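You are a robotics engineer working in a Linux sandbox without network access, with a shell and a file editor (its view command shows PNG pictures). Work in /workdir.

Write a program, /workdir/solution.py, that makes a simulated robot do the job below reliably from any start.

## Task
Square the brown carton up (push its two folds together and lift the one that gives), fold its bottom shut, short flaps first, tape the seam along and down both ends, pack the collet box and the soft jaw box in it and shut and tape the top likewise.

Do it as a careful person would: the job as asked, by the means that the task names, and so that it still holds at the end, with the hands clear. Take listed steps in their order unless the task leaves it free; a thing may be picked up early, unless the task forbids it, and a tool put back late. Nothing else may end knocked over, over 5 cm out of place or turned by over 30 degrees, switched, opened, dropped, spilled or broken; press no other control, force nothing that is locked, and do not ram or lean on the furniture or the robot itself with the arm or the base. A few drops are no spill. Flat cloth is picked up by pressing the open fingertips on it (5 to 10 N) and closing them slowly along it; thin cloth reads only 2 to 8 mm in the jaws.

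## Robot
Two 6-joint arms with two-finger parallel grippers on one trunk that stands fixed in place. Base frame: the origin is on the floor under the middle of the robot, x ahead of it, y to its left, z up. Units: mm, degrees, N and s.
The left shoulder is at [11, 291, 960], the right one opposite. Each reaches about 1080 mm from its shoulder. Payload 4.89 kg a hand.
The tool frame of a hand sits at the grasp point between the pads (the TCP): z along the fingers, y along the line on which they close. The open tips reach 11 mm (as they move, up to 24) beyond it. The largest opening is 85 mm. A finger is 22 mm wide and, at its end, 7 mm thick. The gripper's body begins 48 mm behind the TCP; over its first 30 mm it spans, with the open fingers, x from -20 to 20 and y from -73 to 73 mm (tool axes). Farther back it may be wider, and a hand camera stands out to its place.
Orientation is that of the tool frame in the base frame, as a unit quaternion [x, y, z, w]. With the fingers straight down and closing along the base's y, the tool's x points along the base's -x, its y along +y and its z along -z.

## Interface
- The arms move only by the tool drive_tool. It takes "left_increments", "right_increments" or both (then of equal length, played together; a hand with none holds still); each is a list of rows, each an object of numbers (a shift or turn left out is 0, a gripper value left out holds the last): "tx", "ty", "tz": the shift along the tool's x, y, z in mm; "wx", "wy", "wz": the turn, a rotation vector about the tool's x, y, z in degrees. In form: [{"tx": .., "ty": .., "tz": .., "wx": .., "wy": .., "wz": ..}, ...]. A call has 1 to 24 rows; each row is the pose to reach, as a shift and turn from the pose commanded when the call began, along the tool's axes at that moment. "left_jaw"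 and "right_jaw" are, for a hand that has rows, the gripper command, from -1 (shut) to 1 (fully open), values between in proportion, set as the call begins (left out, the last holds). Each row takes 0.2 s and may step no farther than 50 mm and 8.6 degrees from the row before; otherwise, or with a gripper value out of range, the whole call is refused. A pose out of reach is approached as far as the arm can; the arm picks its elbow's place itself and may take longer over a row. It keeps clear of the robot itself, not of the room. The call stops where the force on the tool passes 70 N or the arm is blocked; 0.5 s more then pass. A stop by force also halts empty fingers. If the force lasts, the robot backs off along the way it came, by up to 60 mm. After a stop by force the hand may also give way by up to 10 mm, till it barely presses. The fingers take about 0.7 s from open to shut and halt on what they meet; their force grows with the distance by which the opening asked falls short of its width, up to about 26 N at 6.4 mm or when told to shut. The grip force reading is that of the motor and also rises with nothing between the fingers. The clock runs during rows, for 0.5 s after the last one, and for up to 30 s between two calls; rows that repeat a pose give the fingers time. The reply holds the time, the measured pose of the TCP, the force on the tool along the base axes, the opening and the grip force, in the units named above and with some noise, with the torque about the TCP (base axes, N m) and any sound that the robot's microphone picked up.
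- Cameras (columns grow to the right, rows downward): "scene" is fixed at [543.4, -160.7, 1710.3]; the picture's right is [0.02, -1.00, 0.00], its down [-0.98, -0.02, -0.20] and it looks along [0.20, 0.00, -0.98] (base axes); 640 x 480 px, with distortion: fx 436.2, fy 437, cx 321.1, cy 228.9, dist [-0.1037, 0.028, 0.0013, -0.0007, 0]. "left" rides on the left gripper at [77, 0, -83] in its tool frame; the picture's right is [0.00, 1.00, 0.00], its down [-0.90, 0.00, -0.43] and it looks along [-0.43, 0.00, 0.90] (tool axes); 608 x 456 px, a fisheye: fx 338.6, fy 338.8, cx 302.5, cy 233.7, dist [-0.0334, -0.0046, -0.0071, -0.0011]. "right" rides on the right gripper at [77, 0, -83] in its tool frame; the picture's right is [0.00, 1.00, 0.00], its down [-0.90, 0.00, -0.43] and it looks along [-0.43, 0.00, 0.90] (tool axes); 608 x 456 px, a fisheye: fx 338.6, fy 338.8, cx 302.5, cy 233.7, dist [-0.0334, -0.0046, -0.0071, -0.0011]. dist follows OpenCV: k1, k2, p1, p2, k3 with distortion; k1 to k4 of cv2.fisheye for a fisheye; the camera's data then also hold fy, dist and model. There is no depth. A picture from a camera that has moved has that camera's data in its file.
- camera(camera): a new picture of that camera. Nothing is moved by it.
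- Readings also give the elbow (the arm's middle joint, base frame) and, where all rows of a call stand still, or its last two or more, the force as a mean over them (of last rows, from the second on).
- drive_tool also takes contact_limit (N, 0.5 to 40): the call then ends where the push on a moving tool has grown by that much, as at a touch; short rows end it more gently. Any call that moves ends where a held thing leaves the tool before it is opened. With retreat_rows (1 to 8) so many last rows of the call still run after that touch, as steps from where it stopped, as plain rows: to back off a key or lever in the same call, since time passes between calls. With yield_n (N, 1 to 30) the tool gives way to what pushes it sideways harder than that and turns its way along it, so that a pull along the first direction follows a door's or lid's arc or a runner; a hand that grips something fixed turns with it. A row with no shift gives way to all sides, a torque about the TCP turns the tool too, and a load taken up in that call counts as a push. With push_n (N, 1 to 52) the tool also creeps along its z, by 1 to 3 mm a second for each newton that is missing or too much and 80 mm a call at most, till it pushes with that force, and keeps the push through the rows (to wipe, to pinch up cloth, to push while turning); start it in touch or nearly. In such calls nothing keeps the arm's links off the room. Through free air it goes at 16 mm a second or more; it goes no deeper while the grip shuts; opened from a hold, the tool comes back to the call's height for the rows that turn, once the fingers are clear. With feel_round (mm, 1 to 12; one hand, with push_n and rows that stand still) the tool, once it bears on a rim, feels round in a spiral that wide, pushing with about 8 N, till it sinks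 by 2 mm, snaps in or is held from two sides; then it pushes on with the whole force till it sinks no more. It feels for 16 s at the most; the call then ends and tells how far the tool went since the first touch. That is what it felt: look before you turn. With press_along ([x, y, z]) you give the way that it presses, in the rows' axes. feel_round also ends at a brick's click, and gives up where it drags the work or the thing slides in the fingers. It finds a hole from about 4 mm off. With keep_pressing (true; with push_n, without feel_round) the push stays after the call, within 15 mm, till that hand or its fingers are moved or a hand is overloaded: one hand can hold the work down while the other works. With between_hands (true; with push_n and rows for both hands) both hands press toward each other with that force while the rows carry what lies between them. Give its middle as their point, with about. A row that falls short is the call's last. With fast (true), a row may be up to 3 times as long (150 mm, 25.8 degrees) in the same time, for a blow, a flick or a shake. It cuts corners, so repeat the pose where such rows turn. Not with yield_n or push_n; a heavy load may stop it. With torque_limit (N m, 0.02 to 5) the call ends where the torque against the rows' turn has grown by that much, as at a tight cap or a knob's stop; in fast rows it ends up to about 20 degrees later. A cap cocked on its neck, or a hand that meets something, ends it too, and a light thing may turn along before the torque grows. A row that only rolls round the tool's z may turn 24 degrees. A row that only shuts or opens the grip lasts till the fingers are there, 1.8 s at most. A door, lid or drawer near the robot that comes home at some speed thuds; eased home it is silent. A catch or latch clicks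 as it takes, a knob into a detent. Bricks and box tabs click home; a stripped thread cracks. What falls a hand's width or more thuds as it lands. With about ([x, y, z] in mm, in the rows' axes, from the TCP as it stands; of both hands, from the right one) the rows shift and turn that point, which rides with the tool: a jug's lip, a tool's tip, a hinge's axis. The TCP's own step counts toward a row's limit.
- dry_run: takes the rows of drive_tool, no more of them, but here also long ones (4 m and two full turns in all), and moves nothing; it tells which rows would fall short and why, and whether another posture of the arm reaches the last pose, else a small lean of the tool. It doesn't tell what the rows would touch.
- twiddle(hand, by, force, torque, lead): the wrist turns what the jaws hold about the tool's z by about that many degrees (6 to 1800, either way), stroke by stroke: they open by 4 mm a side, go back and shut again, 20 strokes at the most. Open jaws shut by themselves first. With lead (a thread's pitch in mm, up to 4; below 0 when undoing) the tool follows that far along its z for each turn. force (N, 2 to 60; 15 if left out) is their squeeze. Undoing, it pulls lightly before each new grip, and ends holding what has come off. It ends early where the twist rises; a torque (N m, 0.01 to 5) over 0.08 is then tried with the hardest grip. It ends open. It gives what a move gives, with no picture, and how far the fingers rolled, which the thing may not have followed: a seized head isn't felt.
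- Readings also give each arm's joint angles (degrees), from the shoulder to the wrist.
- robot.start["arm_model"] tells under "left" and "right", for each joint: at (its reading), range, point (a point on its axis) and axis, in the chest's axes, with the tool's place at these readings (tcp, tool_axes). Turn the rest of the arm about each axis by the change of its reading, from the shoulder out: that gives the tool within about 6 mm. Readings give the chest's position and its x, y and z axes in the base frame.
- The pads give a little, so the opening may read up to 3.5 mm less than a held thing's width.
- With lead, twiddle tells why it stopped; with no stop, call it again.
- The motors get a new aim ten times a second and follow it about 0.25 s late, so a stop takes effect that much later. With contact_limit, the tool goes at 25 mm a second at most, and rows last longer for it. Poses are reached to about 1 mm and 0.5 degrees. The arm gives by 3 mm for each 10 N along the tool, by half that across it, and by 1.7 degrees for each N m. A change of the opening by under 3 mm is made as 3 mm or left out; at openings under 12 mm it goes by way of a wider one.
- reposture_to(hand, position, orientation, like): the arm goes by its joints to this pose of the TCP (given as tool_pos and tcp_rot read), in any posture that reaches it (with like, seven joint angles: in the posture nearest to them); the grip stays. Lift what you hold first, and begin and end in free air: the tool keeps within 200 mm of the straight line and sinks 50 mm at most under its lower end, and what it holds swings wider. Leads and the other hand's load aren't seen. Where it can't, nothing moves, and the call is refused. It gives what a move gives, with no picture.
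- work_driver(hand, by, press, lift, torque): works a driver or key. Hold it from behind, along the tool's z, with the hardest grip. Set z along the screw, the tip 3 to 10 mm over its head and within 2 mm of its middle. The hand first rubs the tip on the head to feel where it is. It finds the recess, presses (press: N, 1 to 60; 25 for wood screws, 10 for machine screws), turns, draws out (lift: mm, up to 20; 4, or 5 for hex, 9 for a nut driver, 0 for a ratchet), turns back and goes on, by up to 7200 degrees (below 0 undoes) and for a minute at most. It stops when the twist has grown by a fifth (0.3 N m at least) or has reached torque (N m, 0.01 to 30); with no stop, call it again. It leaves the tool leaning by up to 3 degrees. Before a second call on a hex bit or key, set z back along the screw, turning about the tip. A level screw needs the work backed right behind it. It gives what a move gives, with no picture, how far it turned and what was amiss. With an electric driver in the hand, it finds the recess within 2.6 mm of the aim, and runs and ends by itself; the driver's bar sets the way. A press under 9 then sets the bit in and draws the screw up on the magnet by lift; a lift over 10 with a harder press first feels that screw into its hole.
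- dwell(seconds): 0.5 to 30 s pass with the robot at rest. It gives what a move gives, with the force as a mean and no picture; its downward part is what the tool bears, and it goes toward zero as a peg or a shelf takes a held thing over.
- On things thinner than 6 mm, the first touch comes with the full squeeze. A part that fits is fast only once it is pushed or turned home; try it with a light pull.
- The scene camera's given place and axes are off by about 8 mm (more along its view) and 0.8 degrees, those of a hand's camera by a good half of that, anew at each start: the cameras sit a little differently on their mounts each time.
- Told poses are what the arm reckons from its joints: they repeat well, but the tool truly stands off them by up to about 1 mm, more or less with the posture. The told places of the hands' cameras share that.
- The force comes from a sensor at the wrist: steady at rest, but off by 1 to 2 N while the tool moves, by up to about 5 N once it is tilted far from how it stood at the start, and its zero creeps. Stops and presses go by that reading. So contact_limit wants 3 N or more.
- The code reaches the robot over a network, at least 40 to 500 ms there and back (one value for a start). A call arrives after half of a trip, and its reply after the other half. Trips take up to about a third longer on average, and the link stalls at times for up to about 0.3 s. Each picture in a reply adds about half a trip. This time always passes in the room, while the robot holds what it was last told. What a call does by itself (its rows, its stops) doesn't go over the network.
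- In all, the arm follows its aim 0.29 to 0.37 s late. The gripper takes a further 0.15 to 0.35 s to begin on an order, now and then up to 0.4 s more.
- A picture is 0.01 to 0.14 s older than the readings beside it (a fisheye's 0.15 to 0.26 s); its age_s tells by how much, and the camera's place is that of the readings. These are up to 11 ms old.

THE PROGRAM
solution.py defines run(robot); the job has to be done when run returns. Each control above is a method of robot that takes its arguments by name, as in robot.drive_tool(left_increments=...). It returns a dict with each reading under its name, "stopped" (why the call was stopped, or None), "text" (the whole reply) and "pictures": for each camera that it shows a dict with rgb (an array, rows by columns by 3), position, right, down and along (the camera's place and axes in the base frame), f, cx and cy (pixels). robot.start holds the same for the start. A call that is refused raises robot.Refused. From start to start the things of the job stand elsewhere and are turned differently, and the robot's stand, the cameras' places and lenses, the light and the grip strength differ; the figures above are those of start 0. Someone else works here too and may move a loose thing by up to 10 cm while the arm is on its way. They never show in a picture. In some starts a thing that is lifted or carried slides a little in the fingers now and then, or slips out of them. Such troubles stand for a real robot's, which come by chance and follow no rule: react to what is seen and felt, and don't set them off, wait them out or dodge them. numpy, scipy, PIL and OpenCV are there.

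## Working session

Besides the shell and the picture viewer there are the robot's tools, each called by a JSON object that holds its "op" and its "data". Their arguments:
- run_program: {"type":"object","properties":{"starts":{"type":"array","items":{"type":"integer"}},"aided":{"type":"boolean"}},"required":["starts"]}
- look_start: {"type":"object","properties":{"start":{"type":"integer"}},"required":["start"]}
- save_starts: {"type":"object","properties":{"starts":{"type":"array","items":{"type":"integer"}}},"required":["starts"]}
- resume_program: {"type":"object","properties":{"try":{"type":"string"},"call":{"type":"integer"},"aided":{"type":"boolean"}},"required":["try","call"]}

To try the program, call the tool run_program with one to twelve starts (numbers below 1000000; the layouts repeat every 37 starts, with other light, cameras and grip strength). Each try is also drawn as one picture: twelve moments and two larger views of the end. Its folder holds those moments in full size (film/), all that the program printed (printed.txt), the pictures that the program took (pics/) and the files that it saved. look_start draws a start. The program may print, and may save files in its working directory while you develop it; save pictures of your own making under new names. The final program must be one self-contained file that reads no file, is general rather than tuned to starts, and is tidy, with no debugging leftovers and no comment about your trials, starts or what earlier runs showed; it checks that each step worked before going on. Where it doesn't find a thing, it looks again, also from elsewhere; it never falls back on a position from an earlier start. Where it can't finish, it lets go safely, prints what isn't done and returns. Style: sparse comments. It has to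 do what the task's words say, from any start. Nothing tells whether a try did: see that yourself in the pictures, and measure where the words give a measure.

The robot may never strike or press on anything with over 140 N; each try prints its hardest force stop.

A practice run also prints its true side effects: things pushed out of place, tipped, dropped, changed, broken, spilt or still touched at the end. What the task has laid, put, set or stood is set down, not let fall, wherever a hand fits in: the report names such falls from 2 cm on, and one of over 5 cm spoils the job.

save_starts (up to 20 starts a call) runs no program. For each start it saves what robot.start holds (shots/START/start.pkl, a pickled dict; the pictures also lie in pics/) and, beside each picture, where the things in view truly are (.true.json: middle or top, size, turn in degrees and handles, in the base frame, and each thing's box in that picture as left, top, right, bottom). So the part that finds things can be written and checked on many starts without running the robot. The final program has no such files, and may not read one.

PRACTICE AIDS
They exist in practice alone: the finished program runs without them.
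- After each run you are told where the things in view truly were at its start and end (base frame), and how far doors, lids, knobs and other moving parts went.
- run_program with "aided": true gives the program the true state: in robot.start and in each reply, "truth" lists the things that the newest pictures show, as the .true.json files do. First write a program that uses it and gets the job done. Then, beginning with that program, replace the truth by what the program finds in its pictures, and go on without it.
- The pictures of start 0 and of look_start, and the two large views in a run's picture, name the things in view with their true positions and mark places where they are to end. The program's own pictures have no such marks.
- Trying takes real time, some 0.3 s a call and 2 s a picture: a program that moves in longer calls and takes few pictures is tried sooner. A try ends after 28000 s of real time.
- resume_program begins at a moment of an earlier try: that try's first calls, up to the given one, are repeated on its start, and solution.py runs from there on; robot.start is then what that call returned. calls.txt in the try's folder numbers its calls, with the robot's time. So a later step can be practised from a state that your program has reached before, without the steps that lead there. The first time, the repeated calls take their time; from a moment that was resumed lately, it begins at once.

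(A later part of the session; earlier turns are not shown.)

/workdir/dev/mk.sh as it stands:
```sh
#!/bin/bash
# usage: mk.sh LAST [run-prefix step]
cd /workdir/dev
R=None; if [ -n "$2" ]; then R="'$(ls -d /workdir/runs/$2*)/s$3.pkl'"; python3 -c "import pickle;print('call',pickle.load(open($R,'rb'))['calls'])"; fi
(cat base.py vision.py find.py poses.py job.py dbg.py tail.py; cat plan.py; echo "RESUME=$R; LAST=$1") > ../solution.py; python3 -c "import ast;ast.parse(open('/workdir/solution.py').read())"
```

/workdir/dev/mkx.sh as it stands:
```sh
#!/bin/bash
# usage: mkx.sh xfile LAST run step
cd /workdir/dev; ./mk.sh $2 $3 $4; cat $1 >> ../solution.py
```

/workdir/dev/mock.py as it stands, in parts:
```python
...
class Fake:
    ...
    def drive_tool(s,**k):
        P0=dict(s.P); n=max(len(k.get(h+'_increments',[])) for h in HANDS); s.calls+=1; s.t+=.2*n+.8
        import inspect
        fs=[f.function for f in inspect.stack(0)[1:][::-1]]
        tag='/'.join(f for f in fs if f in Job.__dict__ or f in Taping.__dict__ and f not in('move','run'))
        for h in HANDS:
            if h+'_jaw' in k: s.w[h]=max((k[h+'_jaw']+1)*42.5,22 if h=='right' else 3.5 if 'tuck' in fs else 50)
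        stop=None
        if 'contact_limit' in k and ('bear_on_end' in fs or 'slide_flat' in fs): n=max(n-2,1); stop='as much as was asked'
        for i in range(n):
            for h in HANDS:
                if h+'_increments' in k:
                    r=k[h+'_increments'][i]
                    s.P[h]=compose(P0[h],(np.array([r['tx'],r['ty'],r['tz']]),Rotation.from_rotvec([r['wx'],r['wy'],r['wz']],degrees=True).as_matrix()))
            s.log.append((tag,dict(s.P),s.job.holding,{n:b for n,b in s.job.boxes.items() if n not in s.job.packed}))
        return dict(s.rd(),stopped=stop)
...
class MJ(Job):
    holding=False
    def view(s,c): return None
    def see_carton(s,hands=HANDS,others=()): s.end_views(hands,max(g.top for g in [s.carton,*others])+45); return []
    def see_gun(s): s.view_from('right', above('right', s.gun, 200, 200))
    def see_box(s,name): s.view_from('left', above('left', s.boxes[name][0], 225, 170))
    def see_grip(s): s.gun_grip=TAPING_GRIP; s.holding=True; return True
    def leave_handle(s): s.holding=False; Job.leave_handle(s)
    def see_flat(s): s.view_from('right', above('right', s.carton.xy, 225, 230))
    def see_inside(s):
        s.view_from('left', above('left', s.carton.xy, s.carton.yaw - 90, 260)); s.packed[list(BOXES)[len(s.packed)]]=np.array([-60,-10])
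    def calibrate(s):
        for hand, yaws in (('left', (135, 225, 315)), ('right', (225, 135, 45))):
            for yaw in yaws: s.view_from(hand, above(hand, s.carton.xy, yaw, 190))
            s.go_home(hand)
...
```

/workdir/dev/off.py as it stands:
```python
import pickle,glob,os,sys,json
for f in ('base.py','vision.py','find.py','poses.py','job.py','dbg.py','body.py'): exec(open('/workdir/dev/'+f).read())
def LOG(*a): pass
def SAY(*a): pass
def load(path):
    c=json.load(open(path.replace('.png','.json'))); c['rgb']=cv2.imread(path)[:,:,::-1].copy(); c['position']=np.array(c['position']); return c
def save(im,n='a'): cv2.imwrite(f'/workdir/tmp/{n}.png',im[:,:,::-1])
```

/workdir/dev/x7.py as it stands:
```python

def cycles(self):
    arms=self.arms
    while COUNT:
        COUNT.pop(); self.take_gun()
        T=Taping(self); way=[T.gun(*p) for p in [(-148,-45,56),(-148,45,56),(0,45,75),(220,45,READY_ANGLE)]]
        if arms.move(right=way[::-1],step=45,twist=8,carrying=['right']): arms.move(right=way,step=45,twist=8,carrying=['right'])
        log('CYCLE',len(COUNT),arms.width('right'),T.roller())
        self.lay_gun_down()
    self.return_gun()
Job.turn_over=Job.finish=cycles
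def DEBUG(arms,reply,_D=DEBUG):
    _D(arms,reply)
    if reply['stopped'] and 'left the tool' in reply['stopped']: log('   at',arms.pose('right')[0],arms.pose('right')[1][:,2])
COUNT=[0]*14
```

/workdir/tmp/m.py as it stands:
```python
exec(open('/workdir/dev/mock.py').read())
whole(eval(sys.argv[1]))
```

{"op": "resume_program", "data": {"try": "045_start137", "call": 221, "aided": true}}

```text
start 137: the program ran to its end; ended at 758 s after 95 calls; force stops 3, the hardest at 74 N; side effects: none; picture: runs/049_start137/film.png
truly, at the start (base frame, mm): brown carton middle [718.0, -202.0, 742.0], turned -45.0 degrees; collet box middle [470.0, -45.0, 758.0], turned 3.0 degrees; brown carton inside top [686.0, -233.0, 813.0], turned -45.0 degrees; soft jaw box middle [636.0, 85.0, 760.0], turned 75.0 degrees; brown carton back bottom flap middle [756.0, -362.0, 751.0], turned to 0.0 degrees (shut 90.0, open 0.0); brown carton front bottom flap middle [657.0, -263.0, 742.0], turned to 0.0 degrees (shut 90.0, open 0.0); brown carton left bottom flap middle [638.0, -239.0, 748.0], turned to 0.0 degrees (shut 90.0, open 0.0); brown carton back wall middle [817.0, -300.0, 751.0], turned to 178.0 degrees (shut 90.0, open 0.0); brown carton left wall middle [696.0, -180.0, 748.0], turned to 2.0 degrees (shut 90.0, open 0.0); brown carton back top flap middle [878.0, -239.0, 751.0], turned to 0.0 degrees (shut 90.0, open 0.0); brown carton left top flap middle [755.0, -122.0, 748.0], turned to 0.0 degrees (shut 90.0, open 0.0); brown carton front top flap middle [779.0, -140.0, 742.0], turned to 0.0 degrees (shut 90.0, open 0.0)
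truly, at the end (base frame, mm): brown carton middle [589.0, -174.0, 861.0], turned -35.0 degrees; collet box middle [536.0, 184.0, 758.0], turned 45.0 degrees; brown carton inside top [630.0, -115.0, 906.0], turned -35.0 degrees; soft jaw box middle [666.0, 163.0, 760.0], turned -135.0 degrees; brown carton front bottom flap middle [609.0, -144.0, 912.0], turned to 90.3 degrees (shut 90.0, open 0.0)
truly, parts that move: brown carton back bottom flap turns from 90 (shut) to 0 (open) degrees: 0 at the start, 0 to 90.3 on the way, 90.3 at the end; brown carton front bottom flap turns from 90 (shut) to 0 (open) degrees: 0 at the start, 0 to 90.4 on the way, 90.3 at the end; brown carton left bottom flap turns from 90 (shut) to 0 (open) degrees: 0 at the start, 0 to 151 on the way, 90.1 at the end; brown carton back wall turns from 90 (shut) to 0 (open) degrees: 178 at the start, 45 to 178 on the way, 91.9 at the end; brown carton left wall turns from 90 (shut) to 0 (open) degrees: 2 at the start, 2 to 135 on the way, 88.1 at the end; brown carton back top flap turns from 90 (shut) to 0 (open) degrees: 0 at the start, -1.2 to 1.5 on the way, -0.9 at the end; brown carton left top flap turns from 90 (shut) to 0 (open) degrees: 0 at the start, 0 to 0 on the way, 0 at the end; brown carton front top flap turns from 90 (shut) to 0 (open) degrees: 0 at the start, -0.4 to 1.5 on the way, 1.3 at the end
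TROUBLE 534.0 a move was stopped
TROUBLE 608.2 a move was stopped
TROUBLE 728.9 a move was stopped
GAVE UP in turn_over a move was stopped
```

```bash
cd /workdir; grep -v laid runs/049_start137/log.txt | cut -c1-130 | head -70
```

```text
== 6 turn_over call 221
gun t506 n224 (array([1011. , -438.6,   53.4]), 'side') [1012.0, -439.0, 769.0] 54.0 
grip t530 n232 [-43.4  24.8   1.1   3.8] 32 0.0 {'yaw': 135.0, 'tilt': 90} 
  STOP t 534.0 stopped in row 18 (right hand): the force on the tool passed its limit
TROUBLE t534 n233 a move was stopped 
  MSG t 539.8 heard rip, snap
carton t573 n249 1 [ 628.8 -111.3  -36.5   87.3   70.    90.1   71.6   89.7] 144 0.09 | true [ 629.5 -111.5] lw=88 c=[586, -168, 8
gun t580 n252 (array([1014. , -444.2,   52.9]), 'side') [1015.0, -444.0, 769.0] 53.0 
grip t604 n260 [-43.2  25.    1.    3.8] 32 0.0 {'yaw': 135.0, 'tilt': 90} 
  STOP t 608.2 stopped in row 18 (left hand): the force on the tool passed its limit 
  MSG t 608.2 right hand out of reach, approached as far as the arm can row 17 (row 17: the arm would meet the other arm; short by
TROUBLE t608 n261 a move was stopped 
  MSG t 614.0 heard rip, snap
carton t647 n277 1 [ 629.4 -111.5  -36.5   87.4   71.4   90.1   74.5   89.7] 146 0.09 | true [ 630.5 -112. ] lw=88 c=[586, -169, 8
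gun t655 n280 (array([1016.1, -451.5,   52.8]), 'side') [1017.0, -451.0, 769.0] 53.0 
grip t678 n288 [-44.3  46.    0.5   4.7] 31 0.03 {'yaw': 106.0, 'tilt': 105} 
gun t701 n297 (array([1017.4, -449.6,   52.5]), 'side') [1019.0, -449.0, 769.0] 53.0 
grip t724 n305 [-43.2  25.3   0.9   3.6] 32 0.0 {'yaw': 134.0, 'tilt': 90} 
  STOP t 728.9 stopped in row 17 (left hand): the force on the tool passed its limit 
  MSG t 728.9 right hand out of reach, approached as far as the arm can row 17 (row 17: the arm would meet the other arm; short by
TROUBLE t729 n306 a move was stopped 
  MSG t 734.5 heard rip, snap
```

```bash
cd /workdir/dev; sed -i "s/COUNT.pop(); self.take_gun()/COUNT.pop(); self.go_home('left'); self.take_gun()/" x7.py; ./mkx.sh x7.py 7 045_start137 6
```

```text
call 221
```

{"op": "resume_program", "data": {"try": "045_start137", "call": 221, "aided": false}}

```text
start 137: the program ran to its end; ended at 1564 s after 381 calls; force stops 0; side effects: none; picture: runs/050_start137/film.png
truly, at the start (base frame, mm): brown carton middle [718.0, -202.0, 742.0], turned -45.0 degrees; collet box middle [470.0, -45.0, 758.0], turned 3.0 degrees; brown carton inside top [686.0, -233.0, 813.0], turned -45.0 degrees; soft jaw box middle [636.0, 85.0, 760.0], turned 75.0 degrees; brown carton back bottom flap middle [756.0, -362.0, 751.0], turned to 0.0 degrees (shut 90.0, open 0.0); brown carton front bottom flap middle [657.0, -263.0, 742.0], turned to 0.0 degrees (shut 90.0, open 0.0); brown carton left bottom flap middle [638.0, -239.0, 748.0], turned to 0.0 degrees (shut 90.0, open 0.0); brown carton back wall middle [817.0, -300.0, 751.0], turned to 178.0 degrees (shut 90.0, open 0.0); brown carton left wall middle [696.0, -180.0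, 748.0], turned to 2.0 degrees (shut 90.0, open 0.0); brown carton back top flap middle [878.0, -239.0, 751.0], turned to 0.0 degrees (shut 90.0, open 0.0); brown carton left top flap middle [755.0, -122.0, 748.0], turned to 0.0 degrees (shut 90.0, open 0.0); brown carton front top flap middle [779.0, -140.0, 742.0], turned to 0.0 degrees (shut 90.0, open 0.0)
truly, at the end (base frame, mm): brown carton middle [587.0, -165.0, 861.0], turned -37.0 degrees; collet box middle [536.0, 184.0, 758.0], turned 45.0 degrees; brown carton inside top [629.0, -108.0, 906.0], turned -37.0 degrees; soft jaw box middle [666.0, 163.0, 760.0], turned -135.0 degrees; red tape gun middle [1009.0, -439.0, 769.0], turned 58.0 degrees; brown carton right wall middle [713.0, -170.0, 861.0], turned to 88.1 degrees (shut 90.0, open 0.0); brown carton right bottom flap middle [685.0, -148.0, 908.0], turned to 90.0 degrees (shut 90.0, open 0.0); brown carton right top flap middle [713.0, -170.0, 779.0], turned to -0.0 degrees (shut 90.0, open 0.0)
truly, parts that move: brown carton back bottom flap turns from 90 (shut) to 0 (open) degrees: 0 at the start, 0 to 90.3 on the way, 90.3 at the end; brown carton front bottom flap turns from 90 (shut) to 0 (open) degrees: 0 at the start, 0 to 90.3 on the way, 90.3 at the end; brown carton left bottom flap turns from 90 (shut) to 0 (open) degrees: 0 at the start, 0 to 90.2 on the way, 90.2 at the end; brown carton back wall turns from 90 (shut) to 0 (open) degrees: 178 at the start, 91.9 to 178 on the way, 91.9 at the end; brown carton left wall turns from 90 (shut) to 0 (open) degrees: 2 at the start, 2 to 88.1 on the way, 88.1 at the end; brown carton back top flap turns from 90 (shut) to 0 (open) degrees: 0 at the start, 0 to 1 on the way, 1 at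 the end; brown carton left top flap turns from 90 (shut) to 0 (open) degrees: 0 at the start, 0 to 0 on the way, 0 at the end; brown carton front top flap turns from 90 (shut) to 0 (open) degrees: 0 at the start, 0 to 0.3 on the way, 0.3 at the end
all done
```

```bash
cd /workdir; grep -v laid runs/050_start137/log.txt | cut -c1-110 | head -70
```

```text
== 6 turn_over call 221
gun t510 n225 (array([1010.9, -438.6,   53.4]), 'side') None None 
grip t533 n233 [-42.3  24.8   1.    3.7] 32 0.0 {'yaw': None, 'tilt': None} 
CYCLE 13 22.1 [222.5   0.3  43.7]
gun t565 n244 (array([1012.5, -436.5,   52.9]), 'side') None None 
grip t589 n252 [-42.   26.1   0.9   3.8] 32 0.0 {'yaw': None, 'tilt': None} 
CYCLE 12 22.1 [222.    0.2  43.6]
gun t621 n263 (array([1016.8, -434.8,   52.1]), 'side') None None 
grip t644 n271 [-43.5  25.6   1.1   4.2] 32 0.0 {'yaw': None, 'tilt': None} 
CYCLE 11 22.1 [220.9  -1.1  42.8]
gun t677 n282 (array([1017.1, -435.6,   52. ]), 'side') None None 
grip t700 n290 [-42.8  25.1   0.9   3.9] 32 0.0 {'yaw': None, 'tilt': None} 
  STOP t 703.0 stopped in row 6 (right hand): the held thing left the tool; the comma
   at [ 836.5 -261.9 1102.4] [ 0.4  0.8 -0.4]
CYCLE 10 0.0 [153.6   1.1  31. ]
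gun t712 n296 (array([1018.9, -255.4,  133.3]), 'side') None None 
  dragged True off 1.7 28 z [ 0.2  0.2 -0.9] t728 L [ 0.4 -0.2  0.9] R [-0.3  1.4  5.8] 
gun t734 n304 (array([1011.3, -437.9,   60.9]), 'side') None None 
grip t757 n312 [-43.5  24.4   1.    4.2] 32 0.0 {'yaw': None, 'tilt': None} 
CYCLE 9 22.1 [222.4  -0.4  42.2]
gun t789 n323 (array([1012.6, -435.9,   60.2]), 'side') None None 
grip t812 n331 [-43.9  25.6   1.1   4.1] 30 0.03 {'yaw': None, 'tilt': None} 
CYCLE 8 22.1 [221.3  -1.8  44.1]
gun t844 n342 (array([1014.3, -432.7,   59.8]), 'side') None None 
grip t866 n350 [-43.5  25.7   1.    4. ] 32 0.0 {'yaw': None, 'tilt': None} 
CYCLE 7 22.1 [219.4   0.5  44.6]
gun t899 n361 (array([1015.4, -430.4,   59.4]), 'side') None None 
grip t922 n369 [-43.   24.5   0.9   3.7] 32 0.0 {'yaw': None, 'tilt': None} 
CYCLE 6 22.1 [222.4  -0.8  42.2]
gun t954 n380 (array([1016. , -431.3,   59. ]), 'side') None None 
grip t977 n388 [-42.9  25.1   1.    4.1] 32 0.0 {'yaw': None, 'tilt': None} 
CYCLE 5 22.1 [221.9  -0.4  42.8]
gun t1008 n399 (array([1016.5, -430.6,   58.7]), 'side') None None 
grip t1031 n407 [-42.9  25.    1.    4.1] 32 0.0 {'yaw': None, 'tilt': None} 
CYCLE 4 22.1 [220.6   0.1  44.4]
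gun t1064 n418 (array([1016.3, -429.7,   58.4]), 'side') None None 
grip t1086 n426 [-44.4  47.3   0.5   5.2] 26 0.07 {'yaw': None, 'tilt': None} 
gun t1109 n435 (array([1018.2, -427.9,   57.7]), 'side') None None 
grip t1132 n443 [-44.8  48.3   0.6   6.1] 27 0.18 {'yaw': None, 'tilt': None} 
gun t1154 n452 (array([1020.8, -422.4,   57.2]), 'side') None None 
grip t1177 n460 [-42.6  24.5   0.9   4.2] 32 0.0 {'yaw': None, 'tilt': None} 
  STOP t 1179.6 stopped in row 5 (right hand): the held thing left the tool; the comma
   at [ 875.9 -293.3 1093.1] [ 0.4  0.9 -0.4]
CYCLE 3 0.0 [184.6  -0.2  36.5]
gun t1222 n484 None None None 
gun t1226 n487 (array([ 873.9, -364.9,  118.1]), 'roll') None None 
gun t1258 n496 (array([ 975.9, -323.1,   93.2]), 'side') None None 
gun t1289 n507 (array([1004. , -445.9,   54.1]), 'side') None None 
grip t1313 n515 [-42.   25.1   0.9   3.5] 32 0.0 {'yaw': None, 'tilt': None} 
CYCLE 2 22.1 [221.8  -0.7  43.3]
gun t1345 n526 (array([1006.3, -443.6,   53.6]), 'side') None None 
grip t1368 n534 [-41.9  24.6   1.    4. ] 32 0.0 {'yaw': None, 'tilt': None} 
CYCLE 1 22.1 [221.4  -0.1  42.9]
gun t1400 n545 (array([1077.8, -347.7,   53.3]), 'side') None None 
gun t1430 n556 (array([1003.2, -445.9,   53.8]), 'side') None None 
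  STOP t 1451.6 stopped in row 4 (right hand): the held thing left the tool; the comma
   at [ 874.8 -365.5 1016.6] [ 0.5  0.8 -0.3]
gun t1460 n567 (array([ 915.4, -351.5,  143. ]), 'roll') None None 
gun t1490 n576 (array([ 988.4, -270.8,  117.7]), 'side') None None 
  dragged True off 1.5 23 z [ 0.2  0.2 -0.9] t1502 L [ 0.6 -0.2  0.2] R [-1.2  2.4  6.7] 
gun t1508 n583 (array([1007.1, -439.7,   57.9]), 'side') None None 
grip t1531 n591 [-43.5  29.6   0.9   3.6] 34 0.0 {'yaw': None, 'tilt': None} 
CYCLE 0 22.1 [221.4   0.4  44.1]
gun t1564 n602 (array([1008.1, -438.5,   57.8]), 'side') None None 
== 7 pack call 602
```

```bash
cd /workdir/dev; sed -i "s/def see_flat(s): s.view_from/def drag(s,*a): Job.drag(s,*a); return True\n    def see_flat(s): s.view_from/; s/or 'slide_flat' in fs/or 'drag' in fs/; s/    def view(s,c): return None/    def view(s,c): return None\n    def note_boxes(s,v): pass/; s/s.packed\[list(BOXES)\[len(s.packed)\]\]=np.array(\[-60,-10\])/s.packed={n:np.array([-60,-10]) for n in list(BOXES)[:s.looks]}; s.looks+=1/; s/    holding=False$/    holding=False; looks=0/" mock.py; python3 ../tmp/m.py "(0,5,32)" 2>&1 | cut -c1-160; ./mk.sh 11
```

```text
355 870
square/lift_fold {'z': (2, 0, 33)}
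fold_bottom/shut/bend_flaps {'gap': (4, 0, (34, 34))}
tape/up_right_end {'gap': (33, 0, (31, 35))}
tape/along_seam {'gap': (13, 0, (34, 35)), 'gun': (22, 0, (3, 34))}
tape/lay_gun_down {'z': (-10, 32, 80)}
turn_over/turn_to/handle {'box': (20, 5, 33)}
pack/splay/bend_flaps {'gap': (31, 32, (36, 36))}
pack/splay/expect/see_carton/end_views {'gap': (39, 32, (36, 36))}
fold_top/shut/bend_flaps {'gap': (4, 0, (34, 34))}
fold_top/shut/tuck {'gap': (36, 32, (37, 35))}
```

{"op": "run_program", "data": {"starts": [222,223,224,225,226,227,228,229,230,231,232,233], "aided": true}}

```text
start 222: the program ran to its end; ended at 1016 s after 421 calls; force stops 0; side effects: none; picture: runs/051_start222/film.png
truly, at the start (base frame, mm): brown carton middle [745.0, -153.0, 742.0], turned -17.0 degrees; collet box middle [561.0, -58.0, 758.0], turned -160.0 degrees; brown carton inside top [732.0, -195.0, 813.0], turned -17.0 degrees; soft jaw box middle [651.0, 144.0, 760.0], turned 19.0 degrees; brown carton left bottom flap middle [692.0, -223.0, 748.0], turned to 0.0 degrees (shut 90.0, open 0.0); brown carton left top flap middle [740.0, -65.0, 748.0], turned to 0.0 degrees (shut 90.0, open 0.0); brown carton front bottom flap middle [719.0, -235.0, 742.0], turned to 0.0 degrees (shut 90.0, open 0.0); brown carton front top flap middle [770.0, -70.0, 742.0], turned to 0.0 degrees (shut 90.0, open 0.0); brown carton back bottom flap middle [853.0, -276.0, 751.0], turned to 0.0 degrees (shut 90.0, open 0.0); brown carton left wall middle [716.0, -144.0, 748.0], turned to 2.0 degrees (shut 90.0, open 0.0); brown carton back wall middle [878.0, -193.0, 751.0], turned to 178.0 degrees (shut 90.0, open 0.0); leaflet middle [995.0, 104.0, 873.0], turned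 -38.0 degrees; red tape gun middle [991.0, -352.0, 769.0], turned 50.0 degrees; brown carton back top flap middle [904.0, -111.0, 751.0], turned to 0.0 degrees (shut 90.0, open 0.0)
truly, at the end (base frame, mm): brown carton middle [723.0, -19.0, 792.0], turned -45.0 degrees
truly, parts that move: brown carton left bottom flap turns from 90 (shut) to 0 (open) degrees: 0 at the start, 0 to 151.6 on the way, 89.7 at the end; brown carton left top flap turns from 90 (shut) to 0 (open) degrees: 0 at the start, 0 to 117.4 on the way, 89.9 at the end; brown carton front bottom flap turns from 90 (shut) to 0 (open) degrees: 0 at the start, 0 to 90.4 on the way, 90 at the end; brown carton front top flap turns from 90 (shut) to 0 (open) degrees: 0 at the start, -41.4 to 90.3 on the way, 90.3 at the end; brown carton back bottom flap turns from 90 (shut) to 0 (open) degrees: 0 at the start, 0 to 90.3 on the way, 90 at the end; brown carton left wall turns from 90 (shut) to 0 (open) degrees: 2 at the start, 2 to 135 on the way, 87.7 at the end; brown carton back wall turns from 90 (shut) to 0 (open) degrees: 178 at the start, 45 to 178 on the way, 92.3 at the end; brown carton back top flap turns from 90 (shut) to 0 (open) degrees: 0 at the start, -49.3 to 90.3 on the way, 90.1 at the end
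all done

start 223: the program ran to its end; ended at 1105 s after 438 calls; force stops 0; side effects: none; picture: runs/051_start223/film.png
truly, at the start (base frame, mm): brown carton middle [756.0, -222.0, 742.0], turned -28.0 degrees; collet box middle [498.0, 45.0, 758.0], turned 177.0 degrees; brown carton inside top [734.0, -261.0, 813.0], turned -28.0 degrees; soft jaw box middle [653.0, -27.0, 760.0], turned -6.0 degrees; brown carton left bottom flap middle [690.0, -280.0, 748.0], turned to 0.0 degrees (shut 90.0, open 0.0); brown carton front bottom flap middle [715.0, -298.0, 742.0], turned to 0.0 degrees (shut 90.0, open 0.0); brown carton left wall middle [729.0, -208.0, 748.0], turned to 2.0 degrees (shut 90.0, open 0.0); leaflet middle [929.0, 84.0, 873.0], turned -47.0 degrees; brown carton left top flap middle [768.0, -135.0, 748.0], turned to 0.0 degrees (shut 90.0, open 0.0); brown carton back bottom flap middle [838.0, -364.0, 751.0], turned to 0.0 degrees (shut 90.0, open 0.0); brown carton front top flap middle [796.0, -146.0, 742.0], turned to 0.0 degrees (shut 90.0, open 0.0)
truly, at the end (base frame, mm): brown carton middle [677.0, -59.0, 792.0], turned -45.0 degrees
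truly, parts that move: brown carton left bottom flap turns from 90 (shut) to 0 (open) degrees: 0 at the start, 0 to 151.4 on the way, 89.7 at the end; brown carton front bottom flap turns from 90 (shut) to 0 (open) degrees: 0 at the start, 0 to 90.4 on the way, 90 at the end; brown carton left wall turns from 90 (shut) to 0 (open) degrees: 2 at the start, 2 to 135 on the way, 88 at the end; brown carton left top flap turns from 90 (shut) to 0 (open) degrees: 0 at the start, 0 to 115.2 on the way, 89.9 at the end; brown carton back bottom flap turns from 90 (shut) to 0 (open) degrees: 0 at the start, 0 to 90.4 on the way, 90 at the end; brown carton front top flap turns from 90 (shut) to 0 (open) degrees: 0 at the start, -50.3 to 90.3 on the way, 90.3 at the end; brown carton back top flap turns from 90 (shut) to 0 (open) degrees: 0 at the start, -40.9 to 90.3 on the way, 90 at the end; brown carton back wall turns from 90 (shut) to 0 (open) degrees: 178 at the start, 45 to 178 on the way, 92 at the end
all done

start 224: the program ran to its end; ended at 1013 s after 391 calls; force stops 0; side effects: none; picture: runs/051_start224/film.png
truly, at the start (base frame, mm): brown carton middle [716.0, 44.0, 742.0], turned -37.0 degrees; collet box middle [540.0, 147.0, 758.0], turned 147.0 degrees; brown carton inside top [689.0, 9.0, 813.0], turned -37.0 degrees; soft jaw box middle [704.0, 347.0, 760.0], turned 162.0 degrees; brown carton left bottom flap middle [642.0, -3.0, 748.0], turned to 0.0 degrees (shut 90.0, open 0.0); brown carton front bottom flap middle [664.0, -24.0, 742.0], turned to 0.0 degrees (shut 90.0, open 0.0); brown carton left top flap middle [743.0, 128.0, 748.0], turned to 0.0 degrees (shut 90.0, open 0.0); brown carton back bottom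 flap middle [775.0, -110.0, 751.0], turned to 0.0 degrees (shut 90.0, open 0.0); brown carton left wall middle [692.0, 62.0, 748.0], turned to 2.0 degrees (shut 90.0, open 0.0); brown carton front top flap middle [769.0, 113.0, 742.0], turned to 0.0 degrees (shut 90.0, open 0.0); brown carton back wall middle [827.0, -41.0, 751.0], turned to 178.0 degrees (shut 90.0, open 0.0); leaflet middle [1038.0, 241.0, 873.0], turned -47.0 degrees
truly, at the end (base frame, mm): brown carton middle [697.0, 67.0, 792.0], turned -45.0 degrees
truly, parts that move: brown carton left bottom flap turns from 90 (shut) to 0 (open) degrees: 0 at the start, 0 to 153.2 on the way, 89.7 at the end; brown carton front bottom flap turns from 90 (shut) to 0 (open) degrees: 0 at the start, 0 to 90.4 on the way, 90 at the end; brown carton left top flap turns from 90 (shut) to 0 (open) degrees: 0 at the start, 0 to 115.7 on the way, 89.9 at the end; brown carton back bottom flap turns from 90 (shut) to 0 (open) degrees: 0 at the start, 0 to 90.4 on the way, 90 at the end; brown carton left wall turns from 90 (shut) to 0 (open) degrees: 2 at the start, 2 to 135 on the way, 87.8 at the end; brown carton front top flap turns from 90 (shut) to 0 (open) degrees: 0 at the start, -42.7 to 90.3 on the way, 90.3 at the end; brown carton back wall turns from 90 (shut) to 0 (open) degrees: 178 at the start, 45 to 178 on the way, 92.2 at the end; brown carton back top flap turns from 90 (shut) to 0 (open) degrees: 0 at the start, -49.5 to 90.3 on the way, 90.1 at the end
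all done

start 225: the program ran to its end; ended at 1048 s after 439 calls; force stops 0; side effects: none; picture: runs/051_start225/film.png
truly, at the start (base frame, mm): brown carton middle [755.0, -187.0, 742.0], turned -61.0 degrees; collet box middle [561.0, -94.0, 758.0], turned 84.0 degrees; brown carton inside top [716.0, -208.0, 813.0], turned -61.0 degrees; soft jaw box middle [649.0, -5.0, 760.0], turned -134.0 degrees; brown carton back bottom flap middle [746.0, -351.0, 751.0], turned to 0.0 degrees (shut 90.0, open 0.0); brown carton back wall middle [822.0, -309.0, 751.0], turned to 178.0 degrees (shut 90.0, open 0.0); brown carton front bottom flap middle [679.0, -228.0, 742.0], turned to 0.0 degrees (shut 90.0, open 0.0); brown carton left bottom flap middle [668.0, -200.0, 748.0], turned to 0.0 degrees (shut 90.0, open 0.0); brown carton left wall middle [740.0, -160.0, 748.0], turned to 2.0 degrees (shut 90.0, open 0.0); brown carton left top flap middle [812.0, -121.0, 748.0], turned to 0.0 degrees (shut 90.0, open 0.0); brown carton back top flap middle [898.0, -268.0, 751.0], turned to 0.0 degrees (shut 90.0, open 0.0); brown carton front top flap middle [830.0, -145.0, 742.0], turned to 0.0 degrees (shut 90.0, open 0.0)
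truly, at the end (base frame, mm): brown carton middle [738.0, 1.0, 792.0], turned -46.0 degrees
truly, parts that move: brown carton back bottom flap turns from 90 (shut) to 0 (open) degrees: 0 at the start, 0 to 90.4 on the way, 90 at the end; brown carton back wall turns from 90 (shut) to 0 (open) degrees: 178 at the start, 45 to 178 on the way, 91.4 at the end; brown carton front bottom flap turns from 90 (shut) to 0 (open) degrees: 0 at the start, 0 to 90.4 on the way, 90 at the end; brown carton left bottom flap turns from 90 (shut) to 0 (open) degrees: 0 at the start, 0 to 158.9 on the way, 89.7 at the end; brown carton left wall turns from 90 (shut) to 0 (open) degrees: 2 at the start, 2 to 135 on the way, 88.6 at the end; brown carton left top flap turns from 90 (shut) to 0 (open) degrees: 0 at the start, 0 to 117.9 on the way, 89.9 at the end; brown carton back top flap turns from 90 (shut) to 0 (open) degrees: 0 at the start, -41.4 to 90.3 on the way, 90.1 at the end; brown carton front top flap turns from 90 (shut) to 0 (open) degrees: 0 at the start, -50.3 to 90.3 on the way, 90.2 at the end
all done

start 226: the program ran to its end; ended at 1072 s after 469 calls; force stops 1, the hardest at 70 N; side effects: none; picture: runs/051_start226/film.png
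truly, at the start (base frame, mm): brown carton middle [682.0, -95.0, 742.0], turned -45.0 degrees; collet box middle [539.0, -20.0, 758.0], turned -142.0 degrees; brown carton inside top [651.0, -127.0, 813.0], turned -45.0 degrees; soft jaw box middle [639.0, 161.0, 760.0], turned -160.0 degrees; brown carton back bottom flap middle [720.0, -255.0, 751.0], turned to 0.0 degrees (shut 90.0, open 0.0); brown carton front bottom flap middle [621.0, -157.0, 742.0], turned to 0.0 degrees (shut 90.0, open 0.0); brown carton left bottom flap middle [603.0, -132.0, 748.0], turned to 0.0 degrees (shut 90.0, open 0.0); brown carton back wall middle [781.0, -194.0, 751.0], turned to 178.0 degrees (shut 90.0, open 0.0); brown carton left wall middle [661.0, -74.0, 748.0], turned to 2.0 degrees (shut 90.0, open 0.0); brown carton left top flap middle [719.0, -16.0, 748.0], turned to 0.0 degrees (shut 90.0, open 0.0); brown carton back top flap middle [842.0, -133.0, 751.0], turned to 0.0 degrees (shut 90.0, open 0.0); brown carton front top flap middle [743.0, -34.0, 742.0], turned to 0.0 degrees (shut 90.0, open 0.0)
truly, at the end (base frame, mm): brown carton middle [706.0, -28.0, 792.0], turned -45.0 degrees
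truly, parts that move: brown carton back bottom flap turns from 90 (shut) to 0 (open) degrees: 0 at the start, 0 to 90.3 on the way, 90 at the end; brown carton front bottom flap turns from 90 (shut) to 0 (open) degrees: 0 at the start, 0 to 90.3 on the way, 90 at the end; brown carton left bottom flap turns from 90 (shut) to 0 (open) degrees: 0 at the start, 0 to 150 on the way, 89.7 at the end; brown carton back wall turns from 90 (shut) to 0 (open) degrees: 178 at the start, 45 to 178 on the way, 91.9 at the end; brown carton left wall turns from 90 (shut) to 0 (open) degrees: 2 at the start, 2 to 135 on the way, 88.1 at the end; brown carton left top flap turns from 90 (shut) to 0 (open) degrees: 0 at the start, 0 to 117.5 on the way, 89.9 at the end; brown carton back top flap turns from 90 (shut) to 0 (open) degrees: 0 at the start, -49 to 90.3 on the way, 90.1 at the end; brown carton front top flap turns from 90 (shut) to 0 (open) degrees: 0 at the start, -42.3 to 90.3 on the way, 90.2 at the end
TROUBLE 628.5 a move was stopped
all done

start 227: the program ran to its end; ended at 535 s after 209 calls; force stops 0; side effects: none; picture: runs/051_start227/film.png
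truly, at the start (base frame, mm): brown carton middle [702.0, -193.0, 742.0], turned -31.0 degrees; collet box middle [549.0, 81.0, 758.0], turned -102.0 degrees; brown carton inside top [678.0, -231.0, 813.0], turned -31.0 degrees; soft jaw box middle [719.0, 53.0, 760.0], turned -139.0 degrees; brown carton left bottom flap middle [633.0, -247.0, 748.0], turned to 0.0 degrees (shut 90.0, open 0.0); brown carton front bottom flap middle [657.0, -267.0, 742.0], turned to 0.0 degrees (shut 90.0, open 0.0); brown carton left wall middle [676.0, -177.0, 748.0], turned to 2.0 degrees (shut 90.0, open 0.0); brown carton back bottom flap middle [776.0, -339.0, 751.0], turned to 0.0 degrees (shut 90.0, open 0.0); brown carton left top flap middle [719.0, -107.0, 748.0], turned to 0.0 degrees (shut 90.0, open 0.0); brown carton back wall middle [821.0, -266.0, 751.0], turned to 178.0 degrees (shut 90.0, open 0.0); brown carton front top flap middle [747.0, -119.0, 742.0], turned to 0.0 degrees (shut 90.0, open 0.0); brown carton back top flap middle [866.0, -192.0, 751.0], turned to 0.0 degrees (shut 90.0, open 0.0); leaflet middle [994.0, 138.0, 873.0], turned -47.0 degrees
truly, at the end (base frame, mm): brown carton middle [737.0, -20.0, 861.0], turned -7.0 degrees; collet box middle [419.0, 20.0, 758.0], turned 45.0 degrees; brown carton inside top [746.0, 52.0, 906.0], turned -7.0 degrees; soft jaw box middle [608.0, 295.0, 760.0], turned 45.0 degrees
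truly, parts that move: brown carton left bottom flap turns from 90 (shut) to 0 (open) degrees: 0 at the start, 0 to 147.9 on the way, 82.9 at the end; brown carton front bottom flap turns from 90 (shut) to 0 (open) degrees: 0 at the start, 0 to 13.5 on the way, 0.5 at the end; brown carton left wall turns from 90 (shut) to 0 (open) degrees: 2 at the start, 2 to 135 on the way, 87.2 at the end; brown carton back bottom flap turns from 90 (shut) to 0 (open) degrees: 0 at the start, 0 to 62.9 on the way, 40.2 at the end; brown carton left top flap turns from 90 (shut) to 0 (open) degrees: 0 at the start, 0 to 0 on the way, 0 at the end; brown carton back wall turns from 90 (shut) to 0 (open) degrees: 178 at the start, 45 to 178 on the way, 92.8 at the end; brown carton front top flap turns from 90 (shut) to 0 (open) degrees: 0 at the start, -0.6 to 0.6 on the way, -0.5 at the end; brown carton back top flap turns from 90 (shut) to 0 (open) degrees: 0 at the start, 0 to 0.6 on the way, 0.6 at the end
TROUBLE 446.4 the right arm fell short
TROUBLE 498.9 the right arm fell short
TROUBLE 521.8 the right arm fell short
GAVE UP in fold_bottom the right arm fell short

start 228: the program ran to its end; ended at 1197 s after 481 calls; force stops 0; side effects: none; picture: runs/051_start228/film.png
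truly, at the start (base frame, mm): brown carton middle [794.0, -87.0, 742.0], turned -50.0 degrees; collet box middle [530.0, -38.0, 758.0], turned -154.0 degrees; brown carton inside top [760.0, -116.0, 813.0], turned -50.0 degrees; soft jaw box middle [647.0, 30.0, 760.0], turned -108.0 degrees; brown carton left wall middle [774.0, -64.0, 748.0], turned to 2.0 degrees (shut 90.0, open 0.0); brown carton left top flap middle [838.0, -11.0, 748.0], turned to 0.0 degrees (shut 90.0, open 0.0); brown carton left bottom flap middle [711.0, -117.0, 748.0], turned to 0.0 degrees (shut 90.0, open 0.0); brown carton front bottom flap middle [728.0, -143.0, 742.0], turned to 0.0 degrees (shut 90.0, open 0.0); brown carton back bottom flap middle [818.0, -250.0, 751.0], turned to 0.0 degrees (shut 90.0, open 0.0); brown carton front top flap middle [860.0, -31.0, 742.0], turned to 0.0 degrees (shut 90.0, open 0.0)
truly, at the end (base frame, mm): brown carton middle [742.0, 12.0, 792.0], turned -44.0 degrees
truly, parts that move: brown carton left wall turns from 90 (shut) to 0 (open) degrees: 2 at the start, 2 to 135 on the way, 89 at the end; brown carton left top flap turns from 90 (shut) to 0 (open) degrees: 0 at the start, 0 to 117.7 on the way, 89.9 at the end; brown carton left bottom flap turns from 90 (shut) to 0 (open) degrees: 0 at the start, 0 to 157 on the way, 89.7 at the end; brown carton front bottom flap turns from 90 (shut) to 0 (open) degrees: 0 at the start, 0 to 90.3 on the way, 90 at the end; brown carton back bottom flap turns from 90 (shut) to 0 (open) degrees: 0 at the start, 0 to 90.4 on the way, 90 at the end; brown carton front top flap turns from 90 (shut) to 0 (open) degrees: 0 at the start, -42 to 90.3 on the way, 90.3 at the end; brown carton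 back wall turns from 90 (shut) to 0 (open) degrees: 178 at the start, 45 to 178 on the way, 91 at the end; brown carton back top flap turns from 90 (shut) to 0 (open) degrees: 0 at the start, -48.7 to 90.3 on the way, 90 at the end
all done

start 229: the program ran to its end; ended at 1089 s after 459 calls; force stops 0; side effects: none; picture: runs/051_start229/film.png
truly, at the start (base frame, mm): brown carton middle [735.0, -122.0, 742.0], turned -43.0 degrees; collet box middle [587.0, -14.0, 758.0], turned 111.0 degrees; brown carton inside top [705.0, -155.0, 813.0], turned -43.0 degrees; soft jaw box middle [544.0, 136.0, 760.0], turned 4.0 degrees; brown carton back bottom flap middle [779.0, -281.0, 751.0], turned to 0.0 degrees (shut 90.0, open 0.0); brown carton front bottom flap middle [677.0, -185.0, 742.0], turned to 0.0 degrees (shut 90.0, open 0.0); brown carton left bottom flap middle [657.0, -162.0, 748.0], turned to 0.0 degrees (shut 90.0, open 0.0); brown carton back wall middle [838.0, -217.0, 751.0], turned to 178.0 degrees (shut 90.0, open 0.0); brown carton left wall middle [713.0, -102.0, 748.0], turned to 2.0 degrees (shut 90.0, open 0.0); brown carton left top flap middle [769.0, -41.0, 748.0], turned to 0.0 degrees (shut 90.0, open 0.0)
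truly, at the end (base frame, mm): brown carton middle [701.0, -31.0, 792.0], turned -44.0 degrees
truly, parts that move: brown carton back bottom flap turns from 90 (shut) to 0 (open) degrees: 0 at the start, 0 to 90.3 on the way, 90 at the end; brown carton front bottom flap turns from 90 (shut) to 0 (open) degrees: 0 at the start, 0 to 90.3 on the way, 90 at the end; brown carton left bottom flap turns from 90 (shut) to 0 (open) degrees: 0 at the start, 0 to 150.6 on the way, 89.7 at the end; brown carton back wall turns from 90 (shut) to 0 (open) degrees: 178 at the start, 45 to 178 on the way, 92.1 at the end; brown carton left wall turns from 90 (shut) to 0 (open) degrees: 2 at the start, 2 to 135 on the way, 87.9 at the end; brown carton left top flap turns from 90 (shut) to 0 (open) degrees: 0 at the start, 0 to 116.8 on the way, 89.9 at the end; brown carton front top flap turns from 90 (shut) to 0 (open) degrees: 0 at the start, -48.6 to 90.3 on the way, 90.2 at the end; brown carton back top flap turns from 90 (shut) to 0 (open) degrees: 0 at the start, -42.1 to 90.3 on the way, 90 at the end
all done

start 230: the program ran to its end; ended at 1191 s after 466 calls; force stops 0; side effects: none; picture: runs/051_start230/film.png
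truly, at the start (base frame, mm): brown carton middle [655.0, -152.0, 742.0], turned -39.0 degrees; collet box middle [530.0, -50.0, 758.0], turned -134.0 degrees; brown carton inside top [627.0, -187.0, 813.0], turned -39.0 degrees; soft jaw box middle [641.0, 155.0, 760.0], turned 78.0 degrees; brown carton left bottom flap middle [580.0, -198.0, 748.0], turned to 0.0 degrees (shut 90.0, open 0.0); brown carton front bottom flap middle [601.0, -220.0, 742.0], turned to 0.0 degrees (shut 90.0, open 0.0); brown carton back bottom flap middle [710.0, -307.0, 751.0], turned to 0.0 degrees (shut 90.0, open 0.0); brown carton left wall middle [631.0, -133.0, 748.0], turned to 2.0 degrees (shut 90.0, open 0.0); brown carton back wall middle [764.0, -239.0, 751.0], turned to 178.0 degrees (shut 90.0, open 0.0); brown carton left top flap middle [682.0, -69.0, 748.0], turned to 0.0 degrees (shut 90.0, open 0.0); brown carton front top flap middle [708.0, -85.0, 742.0], turned to 0.0 degrees (shut 90.0, open 0.0); brown carton back top flap middle [818.0, -172.0, 751.0], turned to 0.0 degrees (shut 90.0, open 0.0); leaflet middle [939.0, 143.0, 873.0], turned -53.0 degrees
truly, at the end (base frame, mm): brown carton middle [725.0, -3.0, 792.0], turned -45.0 degrees
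truly, parts that move: brown carton left bottom flap turns from 90 (shut) to 0 (open) degrees: 0 at the start, 0 to 152.1 on the way, 89.7 at the end; brown carton front bottom flap turns from 90 (shut) to 0 (open) degrees: 0 at the start, 0 to 90.4 on the way, 90 at the end; brown carton back bottom flap turns from 90 (shut) to 0 (open) degrees: 0 at the start, 0 to 90.4 on the way, 90 at the end; brown carton left wall turns from 90 (shut) to 0 (open) degrees: 2 at the start, 2 to 135 on the way, 87.9 at the end; brown carton back wall turns from 90 (shut) to 0 (open) degrees: 178 at the start, 45 to 178 on the way, 92.1 at the end; brown carton left top flap turns from 90 (shut) to 0 (open) degrees: 0 at the start, 0 to 117.7 on the way, 89.9 at the end; brown carton front top flap turns from 90 (shut) to 0 (open) degrees: 0 at the start, -42.1 to 90.3 on the way, 90.2 at the end; brown carton back top flap turns from 90 (shut) to 0 (open) degrees: 0 at the start, -49 to 90.3 on the way, 90.1 at the end
TROUBLE 731.8 the carton does not stand as it should
all done

start 231: the program ran to its end; ended at 982 s after 392 calls; force stops 0; side effects: none; picture: runs/051_start231/film.png
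truly, at the start (base frame, mm): brown carton middle [781.0, 47.0, 742.0], turned -44.0 degrees; collet box middle [510.0, 76.0, 758.0], turned -80.0 degrees; brown carton inside top [750.0, 15.0, 813.0], turned -44.0 degrees; soft jaw box middle [617.0, 243.0, 760.0], turned 166.0 degrees; brown carton back bottom flap middle [823.0, -112.0, 751.0], turned to 0.0 degrees (shut 90.0, open 0.0); brown carton front bottom flap middle [721.0, -16.0, 742.0], turned to 0.0 degrees (shut 90.0, open 0.0); brown carton left bottom flap middle [702.0, 8.0, 748.0], turned to 0.0 degrees (shut 90.0, open 0.0); brown carton back wall middle [882.0, -50.0, 751.0], turned to 178.0 degrees (shut 90.0, open 0.0); brown carton left wall middle [759.0, 68.0, 748.0], turned to 2.0 degrees (shut 90.0, open 0.0); brown carton left top flap middle [816.0, 127.0, 748.0], turned to 0.0 degrees (shut 90.0, open 0.0); brown carton back top flap middle [942.0, 13.0, 751.0], turned to 0.0 degrees (shut 90.0, open 0.0); brown carton front top flap middle [841.0, 109.0, 742.0], turned to 0.0 degrees (shut 90.0, open 0.0); red tape gun middle [1009.0, -278.0, 769.0], turned 59.0 degrees
truly, at the end (base frame, mm): brown carton middle [746.0, 13.0, 792.0], turned -46.0 degrees
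truly, parts that move: brown carton back bottom flap turns from 90 (shut) to 0 (open) degrees: 0 at the start, 0 to 90.3 on the way, 90 at the end; brown carton front bottom flap turns from 90 (shut) to 0 (open) degrees: 0 at the start, 0 to 90.3 on the way, 90 at the end; brown carton left bottom flap turns from 90 (shut) to 0 (open) degrees: 0 at the start, 0 to 155.5 on the way, 89.7 at the end; brown carton back wall turns from 90 (shut) to 0 (open) degrees: 178 at the start, 45 to 178 on the way, 91.7 at the end; brown carton left wall turns from 90 (shut) to 0 (open) degrees: 2 at the start, 2 to 135 on the way, 88.3 at the end; brown carton left top flap turns from 90 (shut) to 0 (open) degrees: 0 at the start, 0 to 115.3 on the way, 89.9 at the end; brown carton back top flap turns from 90 (shut) to 0 (open) degrees: 0 at the start, -49.6 to 90.3 on the way, 90.1 at the end; brown carton front top flap turns from 90 (shut) to 0 (open) degrees: 0 at the start, -41.5 to 90.3 on the way, 90.2 at the end
all done

start 232: the program ran to its end; ended at 1109 s after 441 calls; force stops 0; side effects: none; picture: runs/051_start232/film.png
truly, at the start (base frame, mm): brown carton middle [826.0, -157.0, 742.0], turned -65.0 degrees; collet box middle [532.0, 65.0, 758.0], turned 51.0 degrees; brown carton inside top [786.0, -176.0, 813.0], turned -65.0 degrees; soft jaw box middle [736.0, 77.0, 760.0], turned -156.0 degrees; brown carton back bottom flap middle [808.0, -321.0, 751.0], turned to 0.0 degrees (shut 90.0, open 0.0); brown carton front bottom flap middle [748.0, -194.0, 742.0], turned to 0.0 degrees (shut 90.0, open 0.0); brown carton left bottom flap middle [739.0, -165.0, 748.0], turned to 0.0 degrees (shut 90.0, open 0.0); leaflet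 middle [984.0, 119.0, 873.0], turned -39.0 degrees; brown carton back wall middle [886.0, -284.0, 751.0], turned to 178.0 degrees (shut 90.0, open 0.0); brown carton left wall middle [813.0, -130.0, 748.0], turned to 2.0 degrees (shut 90.0, open 0.0); brown carton back top flap middle [964.0, -247.0, 751.0], turned to 0.0 degrees (shut 90.0, open 0.0); brown carton left top flap middle [888.0, -95.0, 748.0], turned to 0.0 degrees (shut 90.0, open 0.0); brown carton front top flap middle [904.0, -120.0, 742.0], turned to 0.0 degrees (shut 90.0, open 0.0)
truly, at the end (base frame, mm): brown carton middle [719.0, -10.0, 792.0], turned -44.0 degrees
truly, parts that move: brown carton back bottom flap turns from 90 (shut) to 0 (open) degrees: 0 at the start, 0 to 90.3 on the way, 90 at the end; brown carton front bottom flap turns from 90 (shut) to 0 (open) degrees: 0 at the start, 0 to 90.3 on the way, 90 at the end; brown carton left bottom flap turns from 90 (shut) to 0 (open) degrees: 0 at the start, 0 to 150.2 on the way, 89.7 at the end; brown carton back wall turns from 90 (shut) to 0 (open) degrees: 178 at the start, 45 to 178 on the way, 92.1 at the end; brown carton left wall turns from 90 (shut) to 0 (open) degrees: 2 at the start, 2 to 135 on the way, 87.9 at the end; brown carton back top flap turns from 90 (shut) to 0 (open) degrees: 0 at the start, -49.7 to 90.3 on the way, 90.1 at the end; brown carton left top flap turns from 90 (shut) to 0 (open) degrees: 0 at the start, 0 to 118.8 on the way, 89.9 at the end; brown carton front top flap turns from 90 (shut) to 0 (open) degrees: 0 at the start, -41.8 to 90.3 on the way, 90.3 at the end
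all done

start 233: the program ran to its end; ended at 1169 s after 447 calls; force stops 0; side effects: none; picture: runs/051_start233/film.png
truly, at the start (base frame, mm): brown carton middle [753.0, -25.0, 742.0], turned -45.0 degrees; collet box middle [544.0, 38.0, 758.0], turned -22.0 degrees; brown carton inside top [722.0, -56.0, 813.0], turned -45.0 degrees; soft jaw box middle [642.0, 238.0, 760.0], turned 148.0 degrees; brown carton left top flap middle [790.0, 55.0, 748.0], turned to 0.0 degrees (shut 90.0, open 0.0); brown carton left bottom flap middle [673.0, -62.0, 748.0], turned to 0.0 degrees (shut 90.0, open 0.0); brown carton front bottom flap middle [692.0, -86.0, 742.0], turned to 0.0 degrees (shut 90.0, open 0.0); brown carton left wall middle [732.0, -3.0, 748.0], turned to 2.0 degrees (shut 90.0, open 0.0); brown carton front top flap middle [814.0, 36.0, 742.0], turned to 0.0 degrees (shut 90.0, open 0.0); brown carton back bottom flap middle [791.0, -185.0, 751.0], turned to 0.0 degrees (shut 90.0, open 0.0); leaflet middle [1039.0, 162.0, 873.0], turned -45.0 degrees
truly, at the end (base frame, mm): brown carton middle [748.0, 14.0, 792.0], turned -45.0 degrees
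truly, parts that move: brown carton left top flap turns from 90 (shut) to 0 (open) degrees: 0 at the start, 0 to 116.7 on the way, 89.9 at the end; brown carton left bottom flap turns from 90 (shut) to 0 (open) degrees: 0 at the start, 0 to 146.7 on the way, 89.7 at the end; brown carton front bottom flap turns from 90 (shut) to 0 (open) degrees: 0 at the start, 0 to 90.3 on the way, 90 at the end; brown carton left wall turns from 90 (shut) to 0 (open) degrees: 2 at the start, 2 to 135 on the way, 87.7 at the end; brown carton front top flap turns from 90 (shut) to 0 (open) degrees: 0 at the start, -48.3 to 90.3 on the way, 90.2 at the end; brown carton back bottom flap turns from 90 (shut) to 0 (open) degrees: 0 at the start, 0 to 90.4 on the way, 90 at the end; brown carton back wall turns from 90 (shut) to 0 (open) degrees: 178 at the start, 45 to 178 on the way, 92.3 at the end; brown carton back top flap turns from 90 (shut) to 0 (open) degrees: 0 at the start, -43.1 to 90.3 on the way, 90.1 at the end
TROUBLE 547.1 the carton is not as it should be
all done
```

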